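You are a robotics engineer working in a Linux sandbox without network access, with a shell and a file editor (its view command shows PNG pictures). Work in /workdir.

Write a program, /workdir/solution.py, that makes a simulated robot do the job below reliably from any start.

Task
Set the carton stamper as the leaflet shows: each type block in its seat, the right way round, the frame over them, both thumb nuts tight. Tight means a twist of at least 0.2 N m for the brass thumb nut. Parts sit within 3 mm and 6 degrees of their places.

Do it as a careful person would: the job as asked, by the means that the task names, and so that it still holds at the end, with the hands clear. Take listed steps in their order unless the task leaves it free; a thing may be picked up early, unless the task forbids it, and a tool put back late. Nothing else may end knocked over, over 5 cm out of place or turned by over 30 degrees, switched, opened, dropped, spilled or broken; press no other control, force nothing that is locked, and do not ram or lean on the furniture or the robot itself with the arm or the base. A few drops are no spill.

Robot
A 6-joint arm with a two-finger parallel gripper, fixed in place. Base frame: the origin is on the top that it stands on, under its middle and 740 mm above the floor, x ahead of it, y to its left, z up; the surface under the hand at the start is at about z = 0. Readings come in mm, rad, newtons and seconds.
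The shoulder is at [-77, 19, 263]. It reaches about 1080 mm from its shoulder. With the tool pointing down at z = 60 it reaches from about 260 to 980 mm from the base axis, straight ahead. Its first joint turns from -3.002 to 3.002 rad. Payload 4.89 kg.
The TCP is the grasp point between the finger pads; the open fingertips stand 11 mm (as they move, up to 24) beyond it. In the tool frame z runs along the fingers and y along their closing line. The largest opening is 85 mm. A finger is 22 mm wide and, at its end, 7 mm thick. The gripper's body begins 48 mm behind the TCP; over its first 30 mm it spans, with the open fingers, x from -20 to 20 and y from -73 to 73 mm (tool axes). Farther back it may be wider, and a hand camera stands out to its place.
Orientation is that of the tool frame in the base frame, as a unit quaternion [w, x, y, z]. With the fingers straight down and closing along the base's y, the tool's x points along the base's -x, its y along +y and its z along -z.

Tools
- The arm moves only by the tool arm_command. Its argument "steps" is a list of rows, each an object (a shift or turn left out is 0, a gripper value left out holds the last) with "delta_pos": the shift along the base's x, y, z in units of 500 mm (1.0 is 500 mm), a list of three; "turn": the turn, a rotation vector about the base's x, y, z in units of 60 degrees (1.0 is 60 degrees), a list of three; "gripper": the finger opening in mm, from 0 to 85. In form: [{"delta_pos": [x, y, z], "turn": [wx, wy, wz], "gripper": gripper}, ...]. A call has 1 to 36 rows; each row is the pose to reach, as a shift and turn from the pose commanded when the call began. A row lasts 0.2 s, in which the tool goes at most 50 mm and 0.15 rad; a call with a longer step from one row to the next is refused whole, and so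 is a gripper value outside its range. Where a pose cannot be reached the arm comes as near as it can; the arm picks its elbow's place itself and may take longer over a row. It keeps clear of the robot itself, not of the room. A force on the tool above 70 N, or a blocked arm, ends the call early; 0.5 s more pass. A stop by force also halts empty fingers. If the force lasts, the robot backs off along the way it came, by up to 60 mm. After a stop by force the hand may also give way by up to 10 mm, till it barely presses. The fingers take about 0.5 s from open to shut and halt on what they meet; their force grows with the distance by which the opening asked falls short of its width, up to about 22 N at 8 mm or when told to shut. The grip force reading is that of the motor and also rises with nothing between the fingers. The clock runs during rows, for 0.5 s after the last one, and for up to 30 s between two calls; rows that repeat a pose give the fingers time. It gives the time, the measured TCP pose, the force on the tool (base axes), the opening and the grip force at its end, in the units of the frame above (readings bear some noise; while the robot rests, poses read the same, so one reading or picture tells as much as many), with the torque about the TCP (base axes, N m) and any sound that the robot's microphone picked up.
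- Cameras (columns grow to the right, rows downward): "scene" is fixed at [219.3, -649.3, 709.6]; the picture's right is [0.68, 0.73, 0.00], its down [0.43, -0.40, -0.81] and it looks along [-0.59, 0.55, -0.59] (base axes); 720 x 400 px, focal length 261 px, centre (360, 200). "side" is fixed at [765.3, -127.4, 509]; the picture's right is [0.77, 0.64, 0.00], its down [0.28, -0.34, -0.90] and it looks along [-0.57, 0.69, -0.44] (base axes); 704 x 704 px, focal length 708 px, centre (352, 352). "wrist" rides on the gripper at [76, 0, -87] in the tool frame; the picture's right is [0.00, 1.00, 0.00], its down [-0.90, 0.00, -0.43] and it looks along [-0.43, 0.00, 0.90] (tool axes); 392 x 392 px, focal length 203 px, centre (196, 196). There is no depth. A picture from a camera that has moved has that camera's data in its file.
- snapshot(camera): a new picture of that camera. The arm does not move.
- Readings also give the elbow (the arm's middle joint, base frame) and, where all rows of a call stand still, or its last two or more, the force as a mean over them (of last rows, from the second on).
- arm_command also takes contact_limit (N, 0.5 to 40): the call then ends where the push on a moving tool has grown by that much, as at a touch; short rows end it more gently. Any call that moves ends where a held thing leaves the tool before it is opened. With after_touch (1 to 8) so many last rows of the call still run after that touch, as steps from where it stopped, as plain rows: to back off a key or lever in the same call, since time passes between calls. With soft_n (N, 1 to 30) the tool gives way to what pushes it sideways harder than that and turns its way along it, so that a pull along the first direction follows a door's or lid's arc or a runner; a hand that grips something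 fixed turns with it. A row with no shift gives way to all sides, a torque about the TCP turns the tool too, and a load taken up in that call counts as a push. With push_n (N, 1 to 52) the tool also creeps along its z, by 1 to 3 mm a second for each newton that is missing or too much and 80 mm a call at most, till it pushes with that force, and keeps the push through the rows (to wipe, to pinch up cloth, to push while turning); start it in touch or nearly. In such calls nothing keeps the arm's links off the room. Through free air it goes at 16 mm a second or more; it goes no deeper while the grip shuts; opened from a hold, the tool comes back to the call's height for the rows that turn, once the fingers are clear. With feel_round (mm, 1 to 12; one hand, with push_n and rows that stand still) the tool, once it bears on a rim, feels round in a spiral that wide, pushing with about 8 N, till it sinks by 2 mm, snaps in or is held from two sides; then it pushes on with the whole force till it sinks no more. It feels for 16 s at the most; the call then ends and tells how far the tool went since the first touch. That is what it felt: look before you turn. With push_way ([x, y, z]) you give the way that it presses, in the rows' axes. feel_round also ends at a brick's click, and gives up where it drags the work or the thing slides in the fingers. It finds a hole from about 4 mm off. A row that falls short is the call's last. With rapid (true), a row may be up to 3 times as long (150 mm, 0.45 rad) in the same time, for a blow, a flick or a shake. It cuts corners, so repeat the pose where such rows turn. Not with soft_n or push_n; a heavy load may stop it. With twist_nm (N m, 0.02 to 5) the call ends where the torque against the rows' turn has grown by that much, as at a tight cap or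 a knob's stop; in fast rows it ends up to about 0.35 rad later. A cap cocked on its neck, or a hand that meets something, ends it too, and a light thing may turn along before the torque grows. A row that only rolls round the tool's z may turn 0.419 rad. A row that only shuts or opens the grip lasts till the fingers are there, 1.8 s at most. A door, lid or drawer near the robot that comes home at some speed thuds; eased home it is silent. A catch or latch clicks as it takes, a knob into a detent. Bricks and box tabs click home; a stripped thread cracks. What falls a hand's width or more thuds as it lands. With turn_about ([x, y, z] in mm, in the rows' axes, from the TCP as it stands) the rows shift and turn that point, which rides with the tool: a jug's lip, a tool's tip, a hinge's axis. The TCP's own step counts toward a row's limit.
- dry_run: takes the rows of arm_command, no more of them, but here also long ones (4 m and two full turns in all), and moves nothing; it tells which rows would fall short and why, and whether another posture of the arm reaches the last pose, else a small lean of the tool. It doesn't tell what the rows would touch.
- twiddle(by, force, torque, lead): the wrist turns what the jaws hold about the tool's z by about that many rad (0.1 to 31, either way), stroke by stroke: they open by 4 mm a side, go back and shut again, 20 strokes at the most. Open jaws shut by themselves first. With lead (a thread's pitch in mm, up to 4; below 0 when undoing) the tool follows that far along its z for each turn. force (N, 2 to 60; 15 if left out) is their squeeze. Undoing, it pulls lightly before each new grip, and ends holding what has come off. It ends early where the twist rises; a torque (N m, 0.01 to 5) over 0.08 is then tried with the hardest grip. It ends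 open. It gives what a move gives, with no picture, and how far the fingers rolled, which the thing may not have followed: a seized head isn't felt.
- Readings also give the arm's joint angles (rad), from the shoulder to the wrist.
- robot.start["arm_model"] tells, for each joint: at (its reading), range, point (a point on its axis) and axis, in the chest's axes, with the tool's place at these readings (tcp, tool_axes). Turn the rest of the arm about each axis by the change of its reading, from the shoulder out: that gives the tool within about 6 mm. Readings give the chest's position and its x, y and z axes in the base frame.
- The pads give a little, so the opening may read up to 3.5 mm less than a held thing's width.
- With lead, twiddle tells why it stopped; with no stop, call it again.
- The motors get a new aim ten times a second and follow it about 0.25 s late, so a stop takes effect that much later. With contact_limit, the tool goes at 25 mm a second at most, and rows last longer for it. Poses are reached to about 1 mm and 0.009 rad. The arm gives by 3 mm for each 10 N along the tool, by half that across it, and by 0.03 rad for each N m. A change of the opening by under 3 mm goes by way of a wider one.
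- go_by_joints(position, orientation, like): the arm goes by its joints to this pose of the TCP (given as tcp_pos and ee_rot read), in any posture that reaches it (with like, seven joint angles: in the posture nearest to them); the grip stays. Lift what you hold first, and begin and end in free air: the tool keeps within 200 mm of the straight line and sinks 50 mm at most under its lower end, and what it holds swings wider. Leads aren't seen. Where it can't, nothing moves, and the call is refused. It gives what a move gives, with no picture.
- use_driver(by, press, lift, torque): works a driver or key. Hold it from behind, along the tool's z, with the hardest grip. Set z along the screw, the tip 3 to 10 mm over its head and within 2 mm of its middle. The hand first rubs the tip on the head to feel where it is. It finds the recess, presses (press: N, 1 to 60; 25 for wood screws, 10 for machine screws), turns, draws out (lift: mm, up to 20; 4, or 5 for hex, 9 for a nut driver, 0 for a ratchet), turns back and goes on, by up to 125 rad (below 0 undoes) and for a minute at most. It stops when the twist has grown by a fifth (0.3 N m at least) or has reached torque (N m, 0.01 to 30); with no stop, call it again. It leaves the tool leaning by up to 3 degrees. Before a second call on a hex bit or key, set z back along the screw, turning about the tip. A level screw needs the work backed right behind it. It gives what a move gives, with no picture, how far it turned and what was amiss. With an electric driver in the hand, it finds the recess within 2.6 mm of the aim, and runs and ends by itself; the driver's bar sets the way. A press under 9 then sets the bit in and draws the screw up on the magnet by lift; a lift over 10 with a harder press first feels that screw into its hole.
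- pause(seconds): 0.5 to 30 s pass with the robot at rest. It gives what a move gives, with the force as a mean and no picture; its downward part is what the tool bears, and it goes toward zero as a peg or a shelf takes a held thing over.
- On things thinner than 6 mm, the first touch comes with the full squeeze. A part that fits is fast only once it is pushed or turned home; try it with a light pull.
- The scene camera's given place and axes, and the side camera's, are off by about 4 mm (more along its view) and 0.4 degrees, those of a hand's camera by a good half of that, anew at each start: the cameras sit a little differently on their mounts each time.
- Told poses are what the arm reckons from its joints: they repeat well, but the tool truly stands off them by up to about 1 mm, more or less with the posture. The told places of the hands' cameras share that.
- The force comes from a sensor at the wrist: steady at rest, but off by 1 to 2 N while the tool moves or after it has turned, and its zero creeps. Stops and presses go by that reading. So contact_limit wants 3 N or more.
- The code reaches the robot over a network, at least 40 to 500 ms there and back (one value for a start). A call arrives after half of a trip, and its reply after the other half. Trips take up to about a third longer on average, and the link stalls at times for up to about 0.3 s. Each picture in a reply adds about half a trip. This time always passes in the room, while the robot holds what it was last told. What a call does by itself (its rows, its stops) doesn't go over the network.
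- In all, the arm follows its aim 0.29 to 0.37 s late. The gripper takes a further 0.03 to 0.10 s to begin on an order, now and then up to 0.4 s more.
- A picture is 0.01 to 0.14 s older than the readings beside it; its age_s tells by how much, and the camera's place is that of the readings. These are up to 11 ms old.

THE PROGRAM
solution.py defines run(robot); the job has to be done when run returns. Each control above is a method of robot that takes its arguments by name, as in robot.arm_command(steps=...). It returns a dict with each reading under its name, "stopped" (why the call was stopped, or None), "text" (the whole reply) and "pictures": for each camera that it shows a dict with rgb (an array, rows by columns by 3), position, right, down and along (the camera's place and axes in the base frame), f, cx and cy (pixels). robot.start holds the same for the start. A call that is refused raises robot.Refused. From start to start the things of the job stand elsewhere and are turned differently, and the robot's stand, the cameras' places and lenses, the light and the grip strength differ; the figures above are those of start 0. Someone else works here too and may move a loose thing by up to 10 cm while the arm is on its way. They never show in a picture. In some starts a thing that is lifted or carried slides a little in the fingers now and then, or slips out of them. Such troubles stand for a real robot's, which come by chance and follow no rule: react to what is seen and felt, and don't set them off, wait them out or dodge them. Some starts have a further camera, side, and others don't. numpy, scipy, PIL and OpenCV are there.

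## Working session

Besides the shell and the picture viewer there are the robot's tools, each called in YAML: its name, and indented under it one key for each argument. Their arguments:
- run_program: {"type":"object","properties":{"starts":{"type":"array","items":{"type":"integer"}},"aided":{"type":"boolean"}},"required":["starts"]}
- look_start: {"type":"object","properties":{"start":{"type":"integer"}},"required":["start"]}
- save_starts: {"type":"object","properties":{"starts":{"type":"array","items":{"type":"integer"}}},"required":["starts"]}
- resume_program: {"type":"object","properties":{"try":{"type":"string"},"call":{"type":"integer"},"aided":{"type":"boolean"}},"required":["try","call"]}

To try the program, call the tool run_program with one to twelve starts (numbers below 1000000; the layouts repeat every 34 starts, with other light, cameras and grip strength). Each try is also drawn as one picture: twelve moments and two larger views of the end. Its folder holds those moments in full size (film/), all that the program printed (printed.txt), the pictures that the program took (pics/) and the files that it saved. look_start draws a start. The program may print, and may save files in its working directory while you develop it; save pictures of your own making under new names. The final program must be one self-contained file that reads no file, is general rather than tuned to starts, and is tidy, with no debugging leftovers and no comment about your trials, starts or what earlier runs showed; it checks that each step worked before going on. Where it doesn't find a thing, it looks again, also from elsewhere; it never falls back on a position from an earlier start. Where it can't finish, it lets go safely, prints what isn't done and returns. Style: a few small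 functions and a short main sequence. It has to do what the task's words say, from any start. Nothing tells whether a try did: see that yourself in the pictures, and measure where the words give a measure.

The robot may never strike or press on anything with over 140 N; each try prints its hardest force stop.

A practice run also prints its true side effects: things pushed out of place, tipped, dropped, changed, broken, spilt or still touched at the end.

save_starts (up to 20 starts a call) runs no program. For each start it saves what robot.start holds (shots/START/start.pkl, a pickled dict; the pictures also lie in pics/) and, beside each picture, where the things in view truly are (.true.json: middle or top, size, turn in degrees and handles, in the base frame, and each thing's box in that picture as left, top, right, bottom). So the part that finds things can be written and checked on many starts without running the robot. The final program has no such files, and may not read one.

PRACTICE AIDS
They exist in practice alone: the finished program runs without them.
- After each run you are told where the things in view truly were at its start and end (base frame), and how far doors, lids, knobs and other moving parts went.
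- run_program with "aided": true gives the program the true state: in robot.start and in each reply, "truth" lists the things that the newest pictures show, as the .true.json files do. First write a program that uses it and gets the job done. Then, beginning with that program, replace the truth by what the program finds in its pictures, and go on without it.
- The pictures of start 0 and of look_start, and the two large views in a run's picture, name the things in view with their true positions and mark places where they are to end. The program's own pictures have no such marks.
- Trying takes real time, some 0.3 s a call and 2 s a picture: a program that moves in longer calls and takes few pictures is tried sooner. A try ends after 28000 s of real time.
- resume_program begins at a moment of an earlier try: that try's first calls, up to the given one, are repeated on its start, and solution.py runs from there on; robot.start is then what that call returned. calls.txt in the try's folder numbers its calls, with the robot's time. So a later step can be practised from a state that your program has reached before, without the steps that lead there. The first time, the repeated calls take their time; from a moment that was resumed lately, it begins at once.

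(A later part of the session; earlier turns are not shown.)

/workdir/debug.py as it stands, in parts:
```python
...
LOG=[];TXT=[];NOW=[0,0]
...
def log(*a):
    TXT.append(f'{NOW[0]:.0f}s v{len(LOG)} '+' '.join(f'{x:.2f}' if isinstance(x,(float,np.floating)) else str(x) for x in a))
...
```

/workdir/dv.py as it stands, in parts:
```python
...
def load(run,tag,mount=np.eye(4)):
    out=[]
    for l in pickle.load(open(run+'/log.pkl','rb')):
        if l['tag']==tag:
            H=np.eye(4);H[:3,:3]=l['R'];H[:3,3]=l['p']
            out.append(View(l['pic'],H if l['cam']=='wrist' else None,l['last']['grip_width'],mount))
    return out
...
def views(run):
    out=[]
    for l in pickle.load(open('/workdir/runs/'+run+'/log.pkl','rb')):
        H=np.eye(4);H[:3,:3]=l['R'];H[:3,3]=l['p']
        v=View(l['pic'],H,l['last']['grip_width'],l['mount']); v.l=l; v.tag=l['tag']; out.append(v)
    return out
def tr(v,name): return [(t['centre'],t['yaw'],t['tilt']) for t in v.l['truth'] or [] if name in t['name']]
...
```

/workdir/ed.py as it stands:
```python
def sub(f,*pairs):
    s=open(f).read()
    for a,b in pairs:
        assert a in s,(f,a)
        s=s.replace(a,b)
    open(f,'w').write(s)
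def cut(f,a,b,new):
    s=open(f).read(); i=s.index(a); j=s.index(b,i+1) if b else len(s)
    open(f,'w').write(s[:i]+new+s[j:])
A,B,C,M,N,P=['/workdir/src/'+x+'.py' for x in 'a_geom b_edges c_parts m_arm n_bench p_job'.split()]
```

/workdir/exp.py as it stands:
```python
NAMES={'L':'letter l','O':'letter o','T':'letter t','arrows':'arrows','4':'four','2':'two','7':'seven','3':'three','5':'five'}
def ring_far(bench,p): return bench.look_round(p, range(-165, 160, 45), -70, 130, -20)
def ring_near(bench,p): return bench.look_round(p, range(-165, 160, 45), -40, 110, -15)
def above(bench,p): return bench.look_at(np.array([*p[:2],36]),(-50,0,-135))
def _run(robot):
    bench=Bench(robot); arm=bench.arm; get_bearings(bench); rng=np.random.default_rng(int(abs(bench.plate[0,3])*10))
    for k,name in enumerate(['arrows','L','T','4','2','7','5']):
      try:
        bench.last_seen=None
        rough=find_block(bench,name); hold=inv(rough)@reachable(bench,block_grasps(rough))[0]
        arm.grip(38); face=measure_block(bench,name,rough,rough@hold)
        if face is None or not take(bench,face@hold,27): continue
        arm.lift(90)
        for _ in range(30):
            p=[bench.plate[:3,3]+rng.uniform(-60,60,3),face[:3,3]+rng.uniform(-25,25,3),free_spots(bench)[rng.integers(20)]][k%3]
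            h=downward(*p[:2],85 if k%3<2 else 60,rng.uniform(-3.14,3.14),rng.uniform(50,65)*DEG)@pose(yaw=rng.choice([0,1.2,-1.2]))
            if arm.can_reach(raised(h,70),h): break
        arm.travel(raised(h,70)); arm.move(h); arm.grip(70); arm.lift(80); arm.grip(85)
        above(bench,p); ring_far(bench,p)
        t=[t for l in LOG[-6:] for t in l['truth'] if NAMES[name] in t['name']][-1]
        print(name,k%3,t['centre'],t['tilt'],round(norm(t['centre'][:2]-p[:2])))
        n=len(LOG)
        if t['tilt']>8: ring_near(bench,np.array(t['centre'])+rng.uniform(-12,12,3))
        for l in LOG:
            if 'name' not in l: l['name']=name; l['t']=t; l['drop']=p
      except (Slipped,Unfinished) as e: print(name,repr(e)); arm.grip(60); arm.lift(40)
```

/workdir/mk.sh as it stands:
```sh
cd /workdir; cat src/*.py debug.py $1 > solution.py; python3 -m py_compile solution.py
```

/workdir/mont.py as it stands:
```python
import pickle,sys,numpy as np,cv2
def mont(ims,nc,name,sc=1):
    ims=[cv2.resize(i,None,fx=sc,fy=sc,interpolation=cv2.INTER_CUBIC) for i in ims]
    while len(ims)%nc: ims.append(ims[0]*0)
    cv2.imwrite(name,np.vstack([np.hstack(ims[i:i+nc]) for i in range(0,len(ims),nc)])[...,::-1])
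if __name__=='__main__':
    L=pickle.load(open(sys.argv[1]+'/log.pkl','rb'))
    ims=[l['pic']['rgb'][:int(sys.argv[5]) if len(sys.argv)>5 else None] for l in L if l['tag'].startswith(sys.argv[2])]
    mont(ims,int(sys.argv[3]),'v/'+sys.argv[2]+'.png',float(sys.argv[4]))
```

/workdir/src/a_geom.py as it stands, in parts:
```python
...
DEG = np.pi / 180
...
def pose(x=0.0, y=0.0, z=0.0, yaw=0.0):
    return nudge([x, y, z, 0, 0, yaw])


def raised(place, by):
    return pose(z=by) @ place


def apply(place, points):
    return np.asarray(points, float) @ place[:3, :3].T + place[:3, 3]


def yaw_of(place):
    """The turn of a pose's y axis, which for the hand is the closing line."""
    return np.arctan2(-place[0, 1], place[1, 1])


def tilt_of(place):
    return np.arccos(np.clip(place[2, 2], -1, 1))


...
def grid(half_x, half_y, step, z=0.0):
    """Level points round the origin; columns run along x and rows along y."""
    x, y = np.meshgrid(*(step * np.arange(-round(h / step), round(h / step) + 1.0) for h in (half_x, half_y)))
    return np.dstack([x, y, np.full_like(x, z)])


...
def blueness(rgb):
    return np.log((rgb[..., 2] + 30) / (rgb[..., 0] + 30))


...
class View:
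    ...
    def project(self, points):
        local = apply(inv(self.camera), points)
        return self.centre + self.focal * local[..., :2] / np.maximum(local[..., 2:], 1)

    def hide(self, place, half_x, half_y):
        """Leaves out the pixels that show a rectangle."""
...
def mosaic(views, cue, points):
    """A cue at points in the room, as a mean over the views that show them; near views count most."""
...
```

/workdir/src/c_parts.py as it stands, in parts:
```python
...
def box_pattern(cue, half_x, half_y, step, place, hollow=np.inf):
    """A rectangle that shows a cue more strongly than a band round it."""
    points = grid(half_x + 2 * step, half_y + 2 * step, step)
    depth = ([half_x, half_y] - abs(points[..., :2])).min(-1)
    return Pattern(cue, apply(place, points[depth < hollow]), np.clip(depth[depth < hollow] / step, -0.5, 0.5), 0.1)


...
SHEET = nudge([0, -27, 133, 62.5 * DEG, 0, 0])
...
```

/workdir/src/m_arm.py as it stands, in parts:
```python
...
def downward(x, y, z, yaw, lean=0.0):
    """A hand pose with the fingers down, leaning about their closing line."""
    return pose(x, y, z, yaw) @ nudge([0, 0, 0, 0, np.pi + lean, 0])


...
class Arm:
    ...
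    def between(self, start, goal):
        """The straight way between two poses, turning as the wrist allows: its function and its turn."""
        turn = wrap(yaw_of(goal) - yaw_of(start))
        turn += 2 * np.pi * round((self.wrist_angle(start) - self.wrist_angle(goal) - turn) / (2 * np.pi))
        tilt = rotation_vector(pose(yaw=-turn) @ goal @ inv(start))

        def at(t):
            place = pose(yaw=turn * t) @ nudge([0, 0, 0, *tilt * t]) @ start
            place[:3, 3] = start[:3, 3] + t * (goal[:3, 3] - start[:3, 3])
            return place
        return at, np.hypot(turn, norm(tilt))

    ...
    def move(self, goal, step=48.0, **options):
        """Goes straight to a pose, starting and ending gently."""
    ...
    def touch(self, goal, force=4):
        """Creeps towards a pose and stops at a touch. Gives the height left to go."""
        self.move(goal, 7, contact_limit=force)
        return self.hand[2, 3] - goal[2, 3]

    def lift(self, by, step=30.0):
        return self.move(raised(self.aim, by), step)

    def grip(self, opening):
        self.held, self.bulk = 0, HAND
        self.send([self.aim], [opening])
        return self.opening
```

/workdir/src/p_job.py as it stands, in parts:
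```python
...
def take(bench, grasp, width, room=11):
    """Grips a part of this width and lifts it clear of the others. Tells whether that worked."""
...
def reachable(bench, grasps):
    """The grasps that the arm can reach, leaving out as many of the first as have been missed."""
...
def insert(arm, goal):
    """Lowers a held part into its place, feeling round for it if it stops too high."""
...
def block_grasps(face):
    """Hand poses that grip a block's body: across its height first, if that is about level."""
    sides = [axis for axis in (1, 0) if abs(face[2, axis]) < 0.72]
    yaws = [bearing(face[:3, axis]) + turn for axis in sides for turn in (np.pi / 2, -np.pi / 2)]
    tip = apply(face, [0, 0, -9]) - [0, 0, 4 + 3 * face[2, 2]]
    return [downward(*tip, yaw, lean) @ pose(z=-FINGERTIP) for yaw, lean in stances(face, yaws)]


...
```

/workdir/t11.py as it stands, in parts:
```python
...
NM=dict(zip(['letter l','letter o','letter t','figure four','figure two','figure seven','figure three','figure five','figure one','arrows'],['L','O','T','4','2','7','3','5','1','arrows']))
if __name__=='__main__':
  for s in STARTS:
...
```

run_program:
  starts: [2,8,22,26]
  aided: true

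```text
start 2: the program ran to its end; ended at 603 s after 502 calls; force stops 0; side effects: none; picture: runs/018_start2/film.png
truly, at the start (base frame, mm): steel stamp plate middle [220.0, 450.0, 19.0], turned 90.0 degrees; arrows block middle [96.0, 703.0, 21.0], turned 75.0 degrees; letter t block middle [423.0, 528.0, 16.0], turned 175.0 degrees; letter o block middle [215.0, 619.0, 21.0], turned -55.0 degrees; letter l block middle [173.0, 768.0, 21.0], turned 90.0 degrees; figure five block middle [359.0, 523.0, 16.0], turned -86.0 degrees; figure three block middle [173.0, 720.0, 21.0], turned 90.0 degrees; figure seven block middle [341.0, 810.0, 16.0], turned -11.0 degrees; figure two block middle [61.0, 474.0, 16.0], turned 90.0 degrees; figure four block middle [239.0, 720.0, 21.0], turned 90.0 degrees; silver clamping frame middle [155.0, 199.0, 27.0], turned 91.0 degrees; brass thumb nut middle [249.0, 154.0, 15.0], turned -47.0 degrees; brass thumb nut middle [372.0, 266.0, 7.0], turned -140.0 degrees; carton stamper leaflet middle [-93.0, 492.0, 133.0], turned 91.0 degrees; figure one block middle [174.0, 672.0, 21.0], turned 90.0 degrees; wooden type tray middle [173.0, 696.0, 6.0], turned 90.0 degrees
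truly, at the end (base frame, mm): steel stamp plate middle [220.0, 450.0, 19.0], turned 90.0 degrees; arrows block middle [198.0, 515.0, 35.0], turned -26.0 degrees; letter t block middle [430.0, 328.0, 16.0], turned -124.0 degrees; letter o block middle [215.0, 619.0, 21.0], turned -55.0 degrees; letter l block middle [207.0, 743.0, 25.0], turned 103.0 degrees; figure five block middle [383.0, 605.0, 16.0], turned 124.0 degrees; figure three block middle [173.0, 720.0, 21.0], turned 90.0 degrees; figure seven block middle [368.0, 381.0, 16.0], turned -95.0 degrees; figure two block middle [37.0, 467.0, 13.0], turned 25.0 degrees; figure four block middle [225.0, 419.0, 32.0], turned 56.0 degrees; silver clamping frame middle [155.0, 199.0, 27.0], turned 91.0 degrees; brass thumb nut middle [249.0, 154.0, 15.0], turned -47.0 degrees; brass thumb nut middle [372.0, 266.0, 7.0], turned -140.0 degrees; figure one block middle [174.0, 672.0, 21.0], turned 90.0 degrees; wooden type tray middle [173.0, 696.0, 6.0], turned 90.0 degrees; carton stamper leaflet middle [-93.0, 492.0, 133.0], turned 91.0 degrees
arrows 0 [198.0, 515.0, 35.0] 0 60
L 1 [207.0, 743.0, 25.0] 17 23
T 2 [430.0, 328.0, 16.0] 0 57
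4 0 [225.0, 419.0, 32.0] 93 19
2 1 [37.0, 467.0, 13.0] 93 24
7 2 [368.0, 381.0, 16.0] 0 27
5 0 [383.0, 605.0, 16.0] 0 211

start 8: the program ran to its end; ended at 206 s after 133 calls; force stops 0; side effects: type l is still touched; picture: runs/018_start8/film.png
truly, at the start (base frame, mm): steel stamp plate middle [160.0, 445.0, 19.0], turned -80.0 degrees; arrows block middle [124.0, 736.0, 21.0], turned 90.0 degrees; letter t block middle [256.0, 664.0, 21.0], turned 90.0 degrees; letter o block middle [237.0, 617.0, 21.0], turned 3.0 degrees; letter l block middle [241.0, 727.0, 21.0], turned -163.0 degrees; figure five block middle [342.0, 505.0, 16.0], turned 171.0 degrees; figure three block middle [190.0, 712.0, 21.0], turned 90.0 degrees; figure seven block middle [342.0, 737.0, 16.0], turned -126.0 degrees; figure two block middle [134.0, 644.0, 21.0], turned 180.0 degrees; figure four block middle [327.0, 679.0, 16.0], turned 72.0 degrees; silver clamping frame middle [157.0, 206.0, 27.0], turned 89.0 degrees; brass thumb nut middle [385.0, 166.0, 7.0], turned -77.0 degrees; brass thumb nut middle [379.0, 411.0, 7.0], turned -89.0 degrees; figure one block middle [190.0, 664.0, 21.0], turned 90.0 degrees; wooden type tray middle [190.0, 688.0, 6.0], turned 90.0 degrees
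truly, at the end (base frame, mm): steel stamp plate middle [160.0, 445.0, 19.0], turned -80.0 degrees; arrows block middle [57.0, 534.0, 16.0], turned 98.0 degrees; letter t block middle [256.0, 664.0, 21.0], turned 90.0 degrees; letter o block middle [237.0, 617.0, 21.0], turned 3.0 degrees; letter l block middle [241.0, 727.0, 131.0], turned -163.0 degrees; figure five block middle [342.0, 505.0, 16.0], turned 171.0 degrees; figure three block middle [190.0, 712.0, 21.0], turned 90.0 degrees; figure seven block middle [342.0, 737.0, 16.0], turned -126.0 degrees; figure two block middle [134.0, 644.0, 21.0], turned 180.0 degrees; figure four block middle [327.0, 679.0, 16.0], turned 72.0 degrees; silver clamping frame middle [157.0, 206.0, 27.0], turned 89.0 degrees; brass thumb nut middle [385.0, 166.0, 7.0], turned -77.0 degrees; brass thumb nut middle [379.0, 411.0, 7.0], turned -89.0 degrees; figure one block middle [190.0, 664.0, 21.0], turned 90.0 degrees; wooden type tray middle [190.0, 688.0, 6.0], turned 90.0 degrees; thermal printer middle [190.0, 975.0, 68.0], turned 90.0 degrees
arrows 0 [57.0, 534.0, 16.0] 0 93
.send([at((leg + t) / legs) for t in ease], **options) for leg in range(legs))
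                                ~~~~~~~~~^^^^^^^^^^^^^^^^^^^^^^^^^^^^^^^^^^^^^^^^^^^^^^^^^
  File "solution.py", line 454, in send
    reply = self.note(self.robot.arm_command(steps=rows, **options))
                      ~~~~~~~~~~~~~~~~~~~~~~^^^^^^^^^^^^^^^^^^^^^^^
           ~~~~~~~~~~~~^^
Refused: row 10 steps farther than a row can; nothing moved

start 22: the program ran to its end; ended at 137 s after 105 calls; force stops 0; side effects: type l is still touched; picture: runs/018_start22/film.png
truly, at the start (base frame, mm): steel stamp plate middle [172.0, 446.0, 19.0], turned 37.0 degrees; arrows block middle [124.0, 736.0, 21.0], turned 90.0 degrees; letter t block middle [256.0, 664.0, 21.0], turned 90.0 degrees; letter o block middle [190.0, 616.0, 21.0], turned 90.0 degrees; letter l block middle [190.0, 760.0, 21.0], turned 90.0 degrees; figure five block middle [340.0, 582.0, 16.0], turned -18.0 degrees; figure three block middle [190.0, 712.0, 21.0], turned 90.0 degrees; figure seven block middle [323.0, 777.0, 16.0], turned -36.0 degrees; figure two block middle [131.0, 623.0, 21.0], turned -104.0 degrees; figure four block middle [256.0, 712.0, 21.0], turned 90.0 degrees; silver clamping frame middle [162.0, 210.0, 27.0], turned 90.0 degrees; brass thumb nut middle [306.0, 137.0, 8.0], turned -4.0 degrees; brass thumb nut middle [304.0, 285.0, 8.0], turned -14.0 degrees; figure one block middle [190.0, 664.0, 21.0], turned 90.0 degrees; wooden type tray middle [190.0, 688.0, 6.0], turned 90.0 degrees; carton stamper leaflet middle [-93.0, 490.0, 133.0], turned 81.0 degrees
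truly, at the end (base frame, mm): steel stamp plate middle [172.0, 446.0, 19.0], turned 37.0 degrees; arrows block middle [122.0, 737.0, 21.0], turned 87.0 degrees; letter t block middle [256.0, 664.0, 21.0], turned 90.0 degrees; letter o block middle [190.0, 616.0, 21.0], turned 90.0 degrees; letter l block middle [190.0, 760.0, 130.0], turned 90.0 degrees; figure five block middle [340.0, 582.0, 16.0], turned -18.0 degrees; figure three block middle [190.0, 712.0, 21.0], turned 90.0 degrees; figure seven block middle [323.0, 777.0, 16.0], turned -36.0 degrees; figure two block middle [131.0, 623.0, 21.0], turned -104.0 degrees; figure four block middle [256.0, 712.0, 21.0], turned 90.0 degrees; silver clamping frame middle [162.0, 210.0, 27.0], turned 90.0 degrees; brass thumb nut middle [306.0, 137.0, 8.0], turned -4.0 degrees; brass thumb nut middle [304.0, 285.0, 8.0], turned -14.0 degrees; figure one block middle [190.0, 664.0, 21.0], turned 90.0 degrees; wooden type tray middle [190.0, 688.0, 6.0], turned 90.0 degrees; thermal printer middle [190.0, 975.0, 68.0], turned 90.0 degrees
arrows Slipped()
.send([at((leg + t) / legs) for t in ease], **options) for leg in range(legs))
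                                ~~~~~~~~~^^^^^^^^^^^^^^^^^^^^^^^^^^^^^^^^^^^^^^^^^^^^^^^^^
  File "solution.py", line 454, in send
    reply = self.note(self.robot.arm_command(steps=rows, **options))
                      ~~~~~~~~~~~~~~~~~~~~~~^^^^^^^^^^^^^^^^^^^^^^^
           ~~~~~~~~~~~~^^
Refused: row 11 steps farther than a row can; nothing moved

start 26: the program ran to its end; ended at 148 s after 79 calls; force stops 0; side effects: type arrows is still touched; picture: runs/018_start26/film.png
truly, at the start (base frame, mm): steel stamp plate middle [277.0, 466.0, 19.0], turned -176.0 degrees; arrows block middle [124.0, 736.0, 21.0], turned 90.0 degrees; letter t block middle [254.0, 641.0, 21.0], turned 118.0 degrees; letter o block middle [177.0, 613.0, 21.0], turned -57.0 degrees; letter l block middle [190.0, 760.0, 21.0], turned 90.0 degrees; figure five block middle [392.0, 585.0, 16.0], turned 122.0 degrees; figure three block middle [190.0, 712.0, 21.0], turned 90.0 degrees; figure seven block middle [370.0, 714.0, 16.0], turned -65.0 degrees; figure two block middle [124.0, 616.0, 21.0], turned 90.0 degrees; figure four block middle [256.0, 712.0, 21.0], turned 90.0 degrees; silver clamping frame middle [165.0, 219.0, 27.0], turned 86.0 degrees; brass thumb nut middle [356.0, 254.0, 7.0], turned 159.0 degrees; brass thumb nut middle [301.0, 307.0, 15.0], turned 174.0 degrees; wooden parts board middle [203.0, 216.0, 9.0], turned 86.0 degrees; figure one block middle [190.0, 664.0, 21.0], turned 90.0 degrees; carton stamper leaflet middle [-70.0, 419.0, 133.0], turned 86.0 degrees
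truly, at the end (base frame, mm): steel stamp plate middle [277.0, 466.0, 19.0], turned -176.0 degrees; arrows block middle [124.0, 735.0, 131.0], turned 90.0 degrees; letter t block middle [254.0, 641.0, 21.0], turned 118.0 degrees; letter o block middle [177.0, 613.0, 21.0], turned -57.0 degrees; letter l block middle [190.0, 760.0, 21.0], turned 90.0 degrees; figure five block middle [392.0, 585.0, 16.0], turned 122.0 degrees; figure three block middle [190.0, 712.0, 21.0], turned 90.0 degrees; figure seven block middle [370.0, 714.0, 16.0], turned -65.0 degrees; figure two block middle [124.0, 616.0, 21.0], turned 90.0 degrees; figure four block middle [256.0, 712.0, 21.0], turned 90.0 degrees; silver clamping frame middle [165.0, 219.0, 27.0], turned 86.0 degrees; brass thumb nut middle [356.0, 254.0, 7.0], turned 159.0 degrees; brass thumb nut middle [301.0, 307.0, 15.0], turned 174.0 degrees; figure one block middle [190.0, 664.0, 21.0], turned 90.0 degrees; wooden type tray middle [190.0, 688.0, 6.0], turned 90.0 degrees; thermal printer middle [190.0, 975.0, 68.0], turned 90.0 degrees
f.send([at((leg + t) / legs) for t in ease], **options) for leg in range(legs))
                                ~~~~~~~~~^^^^^^^^^^^^^^^^^^^^^^^^^^^^^^^^^^^^^^^^^^^^^^^^^
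  File "solution.py", line 454, in send
    reply = self.note(self.robot.arm_command(steps=rows, **options))
                      ~~~~~~~~~~~~~~~~~~~~~~^^^^^^^^^^^^^^^^^^^^^^^
           ~~~~~~~~~~~~^^
Refused: row 9 steps farther than a row can; nothing moved
```

```bash
cd /workdir && python3 - <<'E'
from ed import *
sub(M,("np.hypot(turn, norm(tilt))","abs(turn) + norm(tilt)"))
sub('exp.py',("85 if k%3<2 else 60,rng.uniform(-3.14,3.14),rng.uniform(50,65)*DEG)@pose(yaw=rng.choice([0,1.2,-1.2]))","85 if k%3<2 else 60,rng.uniform(-3.14,3.14),-rng.uniform(66,72)*DEG)"),
 ("arm.move(h); arm.grip(70)","arm.move(h); arm.touch(raised(h,-55),3); arm.lift(2); arm.grip(45)"),
 ("above(bench,p); ring_far(bench,p)\n","above(bench,p)\n        if not any(t['tilt']<8 for t in LOG[-1]['truth'] if NAMES[name] in t['name']): ring_far(bench,p)\n"))
E
python3 - <<'E'
import sys; sys.path.insert(0,'/workdir')
from dv import *
for l in (60,-60): print(l, apply(downward(0,0,50,0,l*DEG),[76,0,-87]))
E
```

```text
60 [ 37.34421013   0.         159.31793069]
-60 [-113.34421013    0.           27.68206931]
```

```bash
cd /workdir && python3 - <<'E'
from ed import *
sub('exp.py',("-rng.uniform(66,72)","rng.uniform(66,72)"),
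 ("reachable(bench,block_grasps(rough))[0]","reachable(bench,block_grasps(rough)[2*(k%2):])[0]"),("take(bench,face@hold,27)","take(bench,face@hold,25.5)"))
E
sh mk.sh exp.py
```

```text
(no output)
```

run_program:
  starts: [8,26,7]
  aided: true

```text
start 8: the program ran to its end; ended at 897 s after 615 calls; force stops 0; side effects: none; picture: runs/019_start8/film.png
truly, at the start (base frame, mm): steel stamp plate middle [160.0, 445.0, 19.0], turned -80.0 degrees; arrows block middle [124.0, 736.0, 21.0], turned 90.0 degrees; letter t block middle [256.0, 664.0, 21.0], turned 90.0 degrees; letter o block middle [237.0, 617.0, 21.0], turned 3.0 degrees; letter l block middle [241.0, 727.0, 21.0], turned -163.0 degrees; figure five block middle [342.0, 505.0, 16.0], turned 171.0 degrees; figure three block middle [190.0, 712.0, 21.0], turned 90.0 degrees; figure seven block middle [342.0, 737.0, 16.0], turned -126.0 degrees; figure two block middle [134.0, 644.0, 21.0], turned 180.0 degrees; figure four block middle [327.0, 679.0, 16.0], turned 72.0 degrees; silver clamping frame middle [157.0, 206.0, 27.0], turned 89.0 degrees; brass thumb nut middle [385.0, 166.0, 7.0], turned -77.0 degrees; brass thumb nut middle [379.0, 411.0, 7.0], turned -89.0 degrees; figure one block middle [190.0, 664.0, 21.0], turned 90.0 degrees; wooden type tray middle [190.0, 688.0, 6.0], turned 90.0 degrees
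truly, at the end (base frame, mm): steel stamp plate middle [160.0, 445.0, 19.0], turned -80.0 degrees; arrows block middle [137.0, 453.0, 30.0], turned -87.0 degrees; letter t block middle [372.0, 601.0, 13.0], turned 152.0 degrees; letter o block middle [237.0, 617.0, 21.0], turned 3.0 degrees; letter l block middle [212.0, 733.0, 21.0], turned 75.0 degrees; figure five block middle [195.0, 452.0, 31.0], turned -132.0 degrees; figure three block middle [190.0, 703.0, 21.0], turned 75.0 degrees; figure seven block middle [429.0, 481.0, 16.0], turned 170.0 degrees; figure two block middle [131.0, 570.0, 18.0], turned 88.0 degrees; figure four block middle [145.0, 386.0, 28.0], turned 100.0 degrees; silver clamping frame middle [157.0, 205.0, 27.0], turned 89.0 degrees; brass thumb nut middle [385.0, 166.0, 7.0], turned -77.0 degrees; brass thumb nut middle [379.0, 411.0, 7.0], turned -89.0 degrees; figure one block middle [190.0, 664.0, 21.0], turned 90.0 degrees; wooden type tray middle [190.0, 688.0, 6.0], turned 90.0 degrees; wooden parts board middle [195.0, 205.0, 9.0], turned 89.0 degrees
arrows 0 [137.0, 453.0, 30.0] 170 22
L 1 [212.0, 733.0, 21.0] 104 9
T 2 [372.0, 601.0, 13.0] 93 12
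4 0 [156.0, 391.0, 34.0] 109 8
2 1 [131.0, 570.0, 18.0] 63 53
7 2 [429.0, 481.0, 16.0] 104 18
5 0 [195.0, 452.0, 31.0] 78 18

start 26: the program ran to its end; ended at 985 s after 571 calls; force stops 0; side effects: none; picture: runs/019_start26/film.png
truly, at the start (base frame, mm): steel stamp plate middle [277.0, 466.0, 19.0], turned -176.0 degrees; arrows block middle [124.0, 736.0, 21.0], turned 90.0 degrees; letter t block middle [254.0, 641.0, 21.0], turned 118.0 degrees; letter o block middle [177.0, 613.0, 21.0], turned -57.0 degrees; letter l block middle [190.0, 760.0, 21.0], turned 90.0 degrees; figure five block middle [392.0, 585.0, 16.0], turned 122.0 degrees; figure three block middle [190.0, 712.0, 21.0], turned 90.0 degrees; figure seven block middle [370.0, 714.0, 16.0], turned -65.0 degrees; figure two block middle [124.0, 616.0, 21.0], turned 90.0 degrees; figure four block middle [256.0, 712.0, 21.0], turned 90.0 degrees; silver clamping frame middle [165.0, 219.0, 27.0], turned 86.0 degrees; brass thumb nut middle [356.0, 254.0, 7.0], turned 159.0 degrees; brass thumb nut middle [301.0, 307.0, 15.0], turned 174.0 degrees; wooden parts board middle [203.0, 216.0, 9.0], turned 86.0 degrees; figure one block middle [190.0, 664.0, 21.0], turned 90.0 degrees; carton stamper leaflet middle [-70.0, 419.0, 133.0], turned 86.0 degrees
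truly, at the end (base frame, mm): steel stamp plate middle [277.0, 466.0, 19.0], turned -176.0 degrees; arrows block middle [284.0, 471.0, 46.0], turned 24.0 degrees; letter t block middle [465.0, 400.0, 13.0], turned 12.0 degrees; letter o block middle [178.0, 616.0, 21.0], turned -57.0 degrees; letter l block middle [167.0, 843.0, 16.0], turned -45.0 degrees; figure five block middle [369.0, 583.0, 16.0], turned 92.0 degrees; figure three block middle [191.0, 714.0, 21.0], turned 90.0 degrees; figure seven block middle [477.0, 490.0, 16.0], turned -155.0 degrees; figure two block middle [58.0, 678.0, 13.0], turned 92.0 degrees; figure four block middle [431.0, 558.0, 13.0], turned 178.0 degrees; silver clamping frame middle [165.0, 219.0, 27.0], turned 86.0 degrees; brass thumb nut middle [356.0, 254.0, 7.0], turned 159.0 degrees; brass thumb nut middle [301.0, 307.0, 15.0], turned 174.0 degrees; figure one block middle [190.0, 664.0, 21.0], turned 90.0 degrees; wooden type tray middle [190.0, 688.0, 6.0], turned 90.0 degrees; wooden parts board middle [203.0, 216.0, 9.0], turned 86.0 degrees
arrows 0 [284.0, 471.0, 46.0] 90 9
L 1 [167.0, 843.0, 16.0] 104 67
T 2 [465.0, 400.0, 13.0] 93 10
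4 0 [431.0, 558.0, 13.0] 93 164
2 1 [58.0, 678.0, 13.0] 93 89
7 2 [477.0, 490.0, 16.0] 104 6
5 0 [369.0, 583.0, 16.0] 0 96

start 7: the program ran to its end; ended at 661 s after 499 calls; force stops 0; side effects: none; picture: runs/019_start7/film.png
truly, at the start (base frame, mm): steel stamp plate middle [312.0, 448.0, 19.0], turned -175.0 degrees; arrows block middle [107.0, 749.0, 21.0], turned 89.0 degrees; letter t block middle [238.0, 675.0, 21.0], turned 89.0 degrees; letter o block middle [171.0, 628.0, 21.0], turned 89.0 degrees; letter l block middle [173.0, 772.0, 21.0], turned 89.0 degrees; figure five block middle [344.0, 602.0, 16.0], turned 167.0 degrees; figure three block middle [172.0, 724.0, 21.0], turned 89.0 degrees; figure seven block middle [239.0, 771.0, 21.0], turned 89.0 degrees; figure two block middle [109.0, 366.0, 16.0], turned 88.0 degrees; figure four block middle [238.0, 723.0, 21.0], turned 89.0 degrees; silver clamping frame middle [162.0, 210.0, 27.0], turned 90.0 degrees; brass thumb nut middle [384.0, 297.0, 7.0], turned 102.0 degrees; brass thumb nut middle [324.0, 306.0, 7.0], turned -138.0 degrees; figure one block middle [172.0, 676.0, 21.0], turned 89.0 degrees; wooden type tray middle [172.0, 700.0, 6.0], turned 89.0 degrees; carton stamper leaflet middle [-72.0, 500.0, 133.0], turned 84.0 degrees
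truly, at the end (base frame, mm): steel stamp plate middle [312.0, 448.0, 19.0], turned -175.0 degrees; arrows block middle [352.0, 346.0, 16.0], turned 103.0 degrees; letter t block middle [101.0, 517.0, 13.0], turned -100.0 degrees; letter o block middle [171.0, 628.0, 21.0], turned 89.0 degrees; letter l block middle [182.0, 776.0, 20.0], turned 109.0 degrees; figure five block middle [369.0, 464.0, 31.0], turned -89.0 degrees; figure three block middle [172.0, 724.0, 21.0], turned 89.0 degrees; figure seven block middle [449.0, 535.0, 13.0], turned 179.0 degrees; figure two block middle [109.0, 366.0, 16.0], turned 88.0 degrees; figure four block middle [266.0, 490.0, 33.0], turned 43.0 degrees; silver clamping frame middle [162.0, 210.0, 27.0], turned 90.0 degrees; brass thumb nut middle [384.0, 297.0, 7.0], turned 102.0 degrees; brass thumb nut middle [324.0, 306.0, 7.0], turned -138.0 degrees; figure one block middle [172.0, 676.0, 21.0], turned 89.0 degrees; wooden type tray middle [172.0, 700.0, 6.0], turned 89.0 degrees; wooden parts board middle [200.0, 210.0, 9.0], turned 90.0 degrees
arrows 0 [351.0, 344.0, 16.0] 0 64
L 1 [182.0, 776.0, 20.0] 110 23
T 2 [101.0, 517.0, 13.0] 93 9
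4 0 [266.0, 490.0, 33.0] 101 11
2 Unfinished("the arm's way is blocked")
7 2 [449.0, 535.0, 13.0] 93 64
5 0 [369.0, 464.0, 31.0] 103 11
```

```bash
cd /workdir && cat > t17.py <<'E'
from dv import *
import time
def cases():
    out=[]
    for run in ('018_start2','019_start8','019_start26','019_start7'):
        V=views(run)
        for name in ['arrows','L','T','4','2','7','5']:
            W=[v for v in V if v.l.get('name')==name]
            for v in W:
                if v.l['leaflet'] is not None: v.hide(v.l['leaflet']@SHEET,212,150)
            g=lambda t:[v for v in W if v.tag==t]
            if g('ring_near'): out.append(dict(run=run,name=name,t=W[-1].l['t'],drop=W[-1].l['drop'],near=g('ring_near'),far=g('ring_far'),above=g('above')))
    return out
def wire(name):
    w=27.25 if name=='arrows' else 13; L=[]
    for hx,hy,z0,z1 in ((w,18,-31,-21),(w-1,13.5,-21,-2)):
        c=[(hx,hy),(hx,-hy),(-hx,-hy),(-hx,hy)]
        for i in range(4): L+=[((*c[i],z0),(*c[i-1],z0)),((*c[i],z1),(*c[i-1],z1)),((*c[i],z0),(*c[i],z1))]
    return np.array(L+[((0,0,0),(0,0,15))])
def crop(v,T,name,c,txt='',r=38):
    p=v.project(np.array(c,float)).astype(int).clip(0,391); sc=2
    im=np.pad(v.rgb,((200,200),(200,200),(0,0)))[p[1]+200-r:p[1]+200+r,p[0]+200-r:p[0]+200+r]
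    im=cv2.resize(im.astype(np.uint8),None,fx=sc,fy=sc,interpolation=cv2.INTER_CUBIC)
    if T is not None:
      for a,b in ((v.project(apply(T,wire(name)))-p+r+.5)*sc).astype(int): cv2.line(im,tuple(map(int,a)),tuple(map(int,b)),(0,255,0),1)
    cv2.putText(im,txt,(2,12),0,.42,(255,255,0),1)
    return im
if __name__=='__main__':
    C=cases(); ims=[]
    for i,c in enumerate(C):
        print(i,c['name'],c['t']['tilt'],len(c['near']),len(c['far']),end='; ')
        ims+=[crop(v,None,'',c['t']['centre'],str(i)) for v in (c['near'][0],c['near'][len(c['near'])//2])]
    mont(ims,10,'v/a.png',1)
E
python3 t17.py
```

```text
0 L 17 4 7; 1 4 93 6 7; 2 2 93 5 5; 3 arrows 170 5 7; 4 L 104 5 8; 5 T 93 5 8; 6 4 109 4 6; 7 2 63 5 8; 8 7 104 4 8; 9 5 78 6 7; 10 arrows 90 5 7; 11 L 104 5 6; 12 T 93 4 8; 13 4 93 4 8; 14 2 93 5 7; 15 7 104 4 8; 16 L 110 5 7; 17 T 93 5 6; 18 4 101 4 8; 19 7 93 4 8; 20 5 103 4 8; 
```

View /workdir/v/a.png

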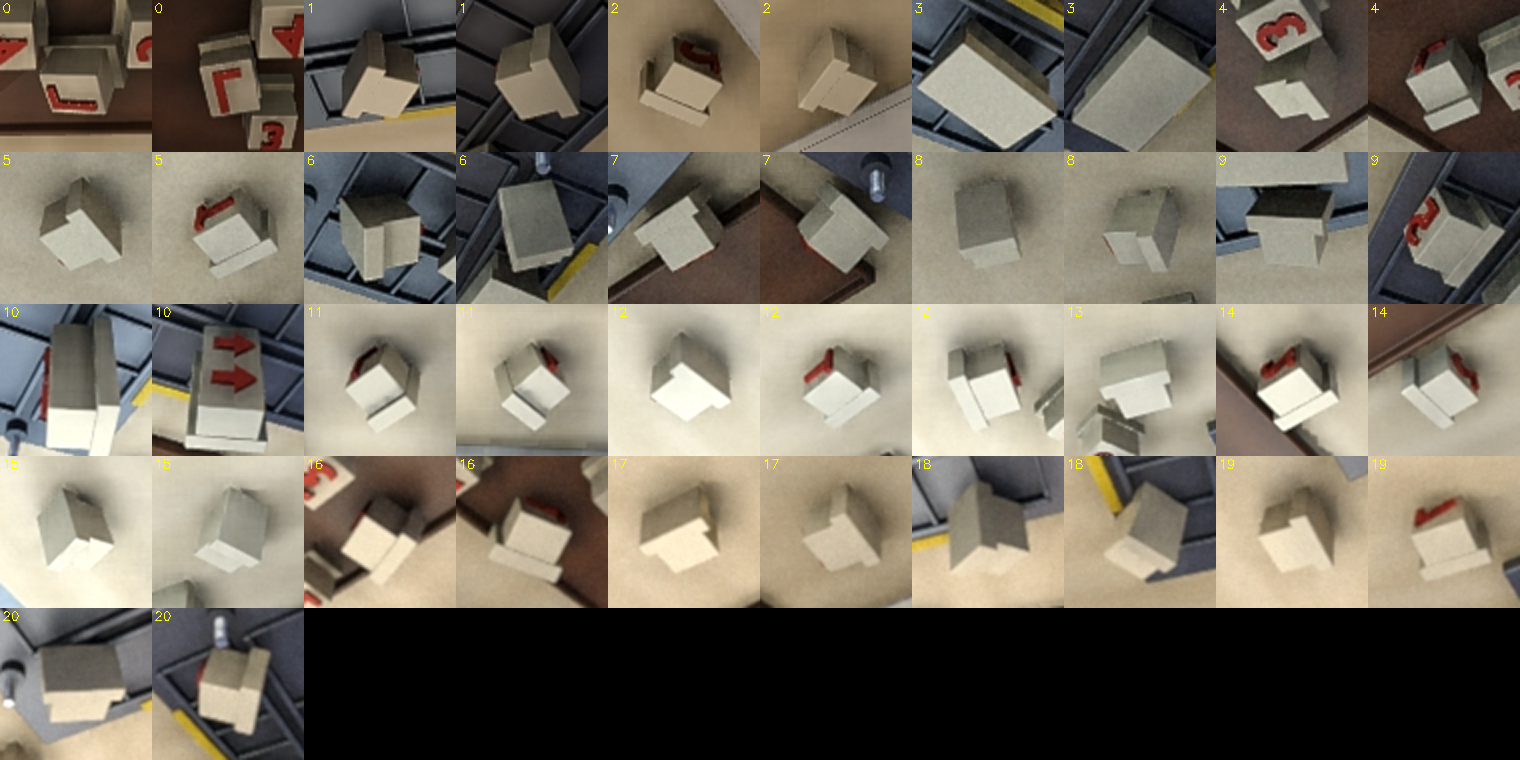

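```bash
cd /workdir && cat > t18.py <<'E'
from t17 import *
import sys
SIG,SAT,BL=[float(x) for x in sys.argv[2:5]] if len(sys.argv)>4 else (0.8,0.015,1.0)
def edge_maps(view):
    """How clearly an edge runs through each pixel, for eight directions."""
    shade = np.log(view.rgb.mean(-1) + 20)
    slope = sum(unit * ndimage.gaussian_filter(shade, SIG, order) for unit, order in ((1, (0, 1)), (1j, (1, 0))))
    slopes = slope * np.exp(-1j * np.pi / 8 * np.arange(8))[:, None, None]
    maps = np.tanh((abs(slopes.imag) - 1.5*abs(slopes.real)).clip(0) / SAT) * view.clear
    return np.float32(ndimage.gaussian_filter(maps, (0, BL, BL))-0.5*ndimage.gaussian_filter(maps, (0, 4, 4)))

class Solid:
    def __init__(self, *boxes):
        self.centres, self.halves = np.array(boxes, float).transpose(1, 0, 2)
        unit = [np.roll([[a, b, t], [a, b, t + 0.1]], axis, 1) for a, b, t, axis in product((-1, 1), (-1, 1), (-.75, -.25, .25, .75), range(3))]
        self.pieces = np.vstack([centre + half * unit for centre, half in zip(self.centres, self.halves)])
    def visible(self, sight):
        rays = self.pieces[:, :1] + np.outer([1, 4, 9, 16], sight / norm(sight))
        return self.pieces[~(abs(rays[:, :, None] - self.centres) < self.halves - 0.01).all(-1).any((1, 2))]
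    def search(self, views, centre, half, step, turns):
        places = centre + np.mgrid[(slice(-half, half + .1, step),) * 3].reshape(3, -1).T
        scores = np.zeros((len(turns), len(places)), np.float32)
        for view in views:
            shifts = (view.project(places) - view.project(centre)).round().astype(int)
            if not hasattr(view,'maps'): view.maps=np.pad(edge_maps(view),((0,0),(100,100),(100,100)))
            first = shifts.min(0); shifts -= first
            windows = np.lib.stride_tricks.sliding_window_view(view.maps, shifts.max(0)[::-1] + 1, axis=(1, 2))
            for score, turn in zip(scores, turns):
                ends = view.project(centre + self.visible((view.camera[:3, 3] - centre) @ turn) @ turn.T)
                along=(ends[:, 1] - ends[:, 0]) @ [1, 1j]
                way = np.round(np.angle(along) * 8 / np.pi).astype(int) % 8
                x, y = (ends[:, 0].round().astype(int) + first + 100).clip(0,np.array(windows.shape[2:0:-1])-1).T
                score += np.tensordot(np.float32(abs(along)/abs(along).sum()),windows[way, y, x],1)[shifts[:, 1], shifts[:, 0]] / len(views)
        order = np.argsort(-scores.max(1))
        return [(places[scores[i].argmax()], turns[i], scores[i].max()) for i in order]
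def solid(name):
    w=27.25 if name=='arrows' else 13
    return Solid([(0,0,-10.5),(w,18,5)],[(0,0,4),(w-1,13.5,9.5)])
TURNS=Rotation.from_euler("ZYZ", np.mgrid[0:360:15, 15:181:15, 0:180:15].reshape(3, -1).T, True).as_matrix()
TURNS=Rotation.from_euler("ZYZ", [(y,t,r) for y in range(0,360,15) for t in (30,50,70,90,105,125,175) for r in range(0,180,18)], True).as_matrix()
FINE=Rotation.from_rotvec(np.mgrid[-8:9:4,-8:9:4,-8:9:4].reshape(3,-1).T*DEG).as_matrix()
def find(views,name,c):
    S=solid(name)
    r=S.search(views,c,18,2,TURNS)
    r=sorted([S.search(views,p,3,1,FINE@t)[0] for p,t,s in r[:6]],key=lambda x:-x[2])
    p,t,s=r[0]; T=pose(*p); T[:3,:3]=t
    return T,s,max([x[2] for x in r if x[1][:,2]@t[:,2]<.8],default=0)
if __name__=='__main__':
    C=cases(); ims=[]; rng=np.random.default_rng(0)
    for i,c in enumerate(C):
        t0=time.time(); V=c[sys.argv[1]]; tc=np.array(c['t']['centre'])
        T,s,s2=find(V,c['name'],np.r_[tc[:2]+rng.uniform(-10,10,2),30])
        print(i,c['name'],c['t']['tilt'],round(tilt_of(T)/DEG),(T[:3,3]-tc).round(),f'{s:.2f} {s2:.2f} {time.time()-t0:.1f}s',flush=True)
        ims+=[crop(v,T@pose(z=15.5),c['name'],tc,str(i)) for v in (V[0],V[len(V)//2])]
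    mont(ims,10,f'v/{sys.argv[1]}.png',1)
E
export OMP_NUM_THREADS=1 OPENBLAS_NUM_THREADS=1; python3 t18.py near > v/n.txt & python3 t18.py far > v/f.txt; wait; paste v/n.txt v/f.txt
```

```text
0 L 17 19 [-0. -1. -1.] 0.46 0.37 2.0s	0 L 17 19 [-0. -1. -1.] 0.42 0.33 3.3s
1 4 93 96 [-0. -1.  0.] 0.44 0.33 3.0s	1 4 93 93 [-0. -2.  0.] 0.42 0.33 3.3s
2 2 93 90 [ 1. -1.  1.] 0.42 0.29 2.4s	2 2 93 94 [ 1. -1.  0.] 0.41 0.31 2.3s
3 arrows 170 171 [0. 1. 0.] 0.46 0.00 2.5s	3 arrows 170 171 [0. 1. 1.] 0.50 0.00 3.3s
4 L 104 105 [-1.  1.  0.] 0.44 0.33 2.5s	4 L 104 105 [-1.  1.  0.] 0.42 0.34 3.7s
5 T 93 94 [-1.  0.  0.] 0.42 0.31 2.5s	5 T 93 94 [-1.  0.  0.] 0.43 0.29 3.7s
6 4 109 108 [1. 1. 1.] 0.47 0.34 1.9s	6 4 109 108 [ 0. -0.  1.] 0.46 0.32 2.7s
7 2 63 62 [1. 1. 0.] 0.43 0.34 2.5s	7 2 63 62 [-0. -0.  1.] 0.43 0.34 3.7s
8 7 104 105 [ 0. -0.  0.] 0.37 0.25 2.0s	8 7 104 105 [ 0. -1.  0.] 0.39 0.28 3.6s
9 5 78 82 [-2.  0.  0.] 0.43 0.32 2.9s	9 5 78 82 [-2.  0.  0.] 0.43 0.33 3.1s
10 arrows 90 91 [-0.  0.  0.] 0.48 0.32 2.4s	10 arrows 90 90 [1. 0. 0.] 0.43 0.30 3.2s
11 L 104 105 [ 0. -0.  1.] 0.46 0.33 2.3s	11 L 104 101 [ 0. -0.  0.] 0.44 0.00 2.8s
12 T 93 94 [-1.  1. -1.] 0.42 0.33 1.9s	12 T 93 94 [-1. -0.  0.] 0.40 0.31 3.9s
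13 4 93 94 [ 1.  1. -1.] 0.42 0.27 2.3s	
14 2 93 90 [1. 1. 0.] 0.44 0.32 2.4s	
15 7 104 105 [-0. -0. -1.] 0.39 0.27 2.2s	
16 L 110 109 [1. 0. 1.] 0.48 0.34 2.9s	
17 T 93 94 [ 1. -2.  1.] 0.41 0.31 254.6s	
18 4 101 102 [-0. -1.  1.] 0.44 0.29 3.7s	
19 7 93 94 [-1. -1.  0.] 0.39 0.36 3.3s	
20 5 103 102 [0. 0. 0.] 0.50 0.34 3.2s	bash:  3729 Killed                     python3 t18.py far > v/f.txt
```

```bash
cd /workdir && cat > t19.py <<'E'
from dv import *
import json,collections
D=collections.defaultdict(list)
for s in range(34):
    seen={}
    for f in glob.glob(f'shots/{s}/pics/*.true.json'):
        j=json.load(open(f)); j=j if isinstance(j,list) else j.get('things',j)
        for t in j: seen[t['name']]=t
    for n,t in seen.items(): D[n].append(list(t.get('centre',t.get('top')))+list(t['size'])+[t['yaw']])
for n,a in D.items():
    a=np.array(a,float); print(n,len(a),a.min(0)[:3],a.max(0)[:3],a[0,3:6],(a[:,6].min(),a[:,6].max()) if 'block' not in n else '')
ims=[]
for run in ('019_start8','019_start26','018_start2'):
    V=[v for v in views(run) if v.tag=='find_leaflet'][:4]; ims+=[v.rgb[:280].astype(np.uint8) for v in V]
mont(ims,4,'v/a.png',1)
E
python3 t19.py
```

```text
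steel stamp plate 34 [140. 418.  19.] [387. 494.  19.] [210. 124.  37.] (np.float64(-180.0), np.float64(170.0))
arrows block 34 [-50. 619.  16.] [175. 805.  21.] [55. 36. 31.] 
letter t block 34 [214. 528.  16.] [452. 754.  21.] [26. 36. 31.] 
letter o block 34 [142. 509.  16.] [262. 688.  21.] [26. 36. 31.] 
letter l block 34 [118. 686.  21.] [318. 780.  21.] [26. 36. 31.] 
figure five block 34 [233. 505.  16.] [450. 659.  21.] [26. 36. 31.] 
figure three block 34 [142. 678.  21.] [255. 749.  21.] [26. 36. 31.] 
figure seven block 34 [118. 639.  16.] [447. 810.  21.] [26. 36. 31.] 
figure two block 34 [ 61. 366.  16.] [192. 662.  21.] [26. 36. 31.] 
figure four block 34 [235. 605.  16.] [391. 753.  21.] [26. 36. 31.] 
silver clamping frame 34 [-123.  194.   27.] [169. 287.  27.] [206. 108.  17.] (np.float64(70.0), np.float64(97.0))
brass thumb nut 34 [ 89. 210.   7.] [404. 411.  15.] [26. 26. 13.] (np.float64(-163.0), np.float64(176.0))
carton stamper leaflet 21 [-126.  350.  133.] [-50. 604. 133.] [420. 193. 265.] (np.float64(45.0), np.float64(100.0))
figure one block 25 [172. 618.  21.] [250. 688.  21.] [26. 36. 31.] 
wooden type tray 19 [172. 684.   6.] [201. 703.   6.] [206. 214.  12.] (np.float64(86.0), np.float64(180.0))
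wooden parts board 14 [-88. 192.   9.] [207. 273.   9.] [212. 190.  18.] (np.float64(70.0), np.float64(90.0))
```

View /workdir/v/a.png

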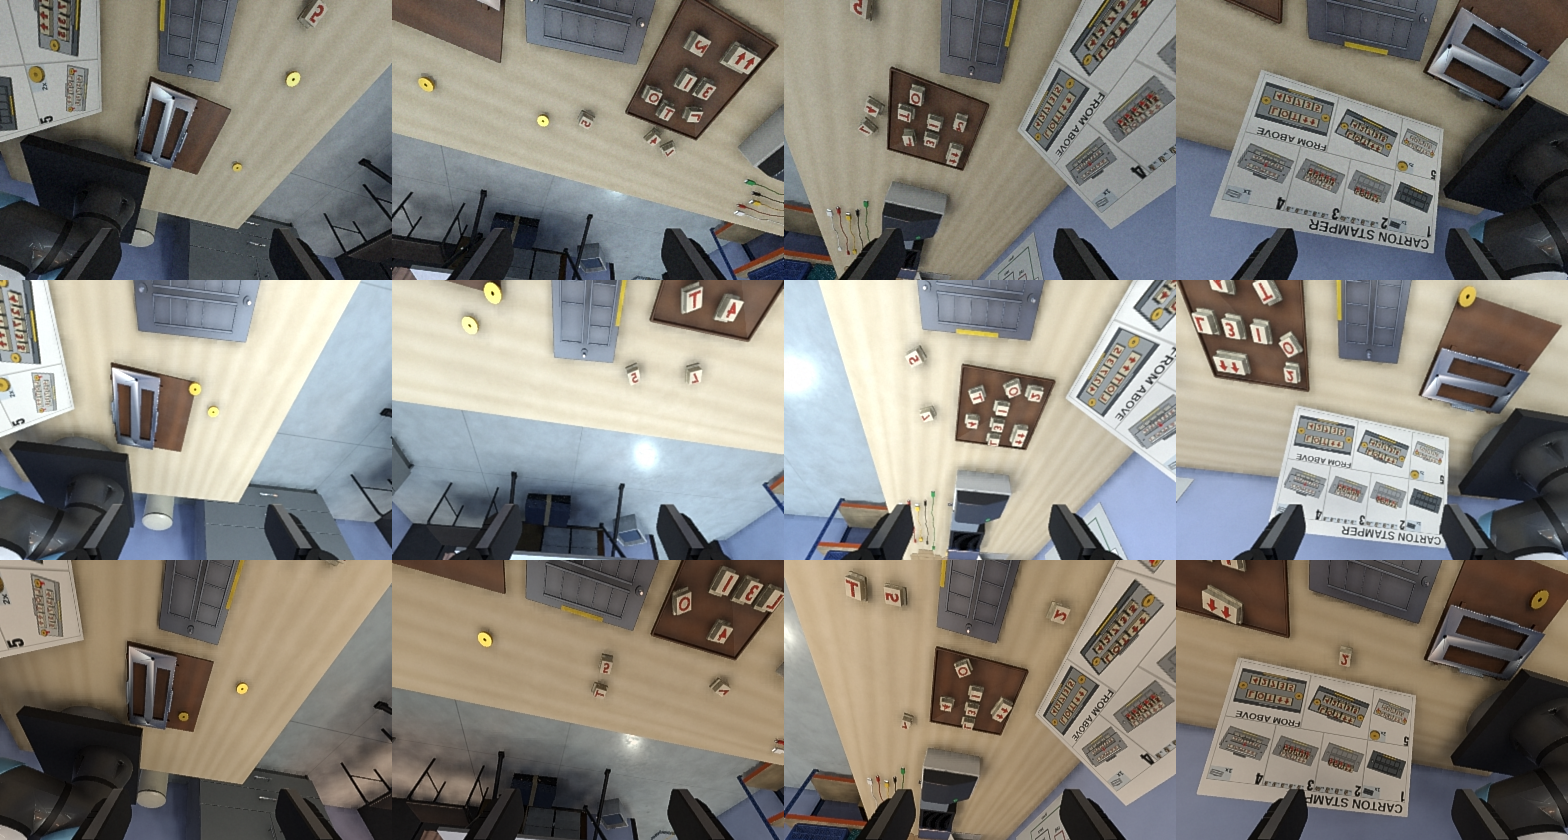

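```bash
cd /workdir && ls runs | tr '\n' ' '; cat > t19.py <<'E'
from dv import *
import os
runs={}
for r in sorted(os.listdir('runs')):
    if r>='014' and os.path.exists(f'runs/{r}/log.pkl'): runs[r.split('start')[1]]=r
def blackness(rgb):
    red, _, blue = cv2.split(rgb)
    return np.float32((red < 0.4 * np.percentile(red, 75)) & (abs(blueness(rgb)-0.05) < 0.2))
ims=[]
for s,r in runs.items():
    A=views(r); V=[v for v in A if v.tag=='find_leaflet']
    t=[x for v in A for x in tr(v,'printer')][:1]
    P=box_pattern(blackness,80,40,10,pose(z=136))
    p,m=P.search(V,V[0].l['plate'][:3,3],650,10,24)
    print(s,t,p[:2,3].round(),round(yaw_of(p)/DEG),round(m,2))
    pts=np.array([190,975,0])+grid(250,250,2.5,136)
    ims+=[np.dstack([mosaic(V,lambda x:x[...,k].copy(),pts) for k in range(3)]).astype(np.uint8),np.dstack([mosaic(V,blackness,pts)*255]*3).astype(np.uint8)]
mont(ims,8,'v/a.png',1)
E
python3 t19.py
```

```text
003_start0 004_start0 005_start0 006_start0 007_start0 008_start0 009_start0 010_start0 011_start0 012_start0 013_start1 013_start10 013_start11 013_start13 013_start14 013_start19 013_start21 013_start22 013_start24 013_start25 013_start33 013_start6 014_start1 015_start0 015_start14 015_start22 015_start24 015_start33 015_start6 016_start6 017_start11 017_start14 017_start24 017_start6 018_start2 018_start22 018_start26 018_start8 019_start26 019_start7 019_start8 1 [([188.0, 975.0, 68.0], 90.0, 0)] [196. 900.] 0 0.63
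0 [([190.0, 975.0, 68.0], 90.0, 0)] [225. 947.] 90 0.65
14 [([190.0, 975.0, 68.0], 90.0, 0)] [194. 890.] 0 0.67
22 [([190.0, 975.0, 68.0], 90.0, 0)] [192. 885.] 180 0.69
24 [([188.0, 975.0, 68.0], 90.0, 0)] [321. -23.] 105 0.67
33 [([470.0, 838.0, 68.0], 45.0, 0)] [628. 954.] -135 0.76
6 [([190.0, 975.0, 68.0], 90.0, 0)] [410. -28.] -75 0.7
11 [([190.0, 975.0, 68.0], 90.0, 0)] [233. 946.] -90 0.67
2 [([190.0, 975.0, 68.0], 90.0, 0)] [294. -31.] 90 0.63
26 [([190.0, 975.0, 68.0], 90.0, 0)] [226. 936.] 90 0.74
8 [([190.0, 975.0, 68.0], 90.0, 0)] [188. 893.] 0 0.73
7 [([190.0, 975.0, 68.0], 90.0, 0)] [233. 934.] -90 0.67
```

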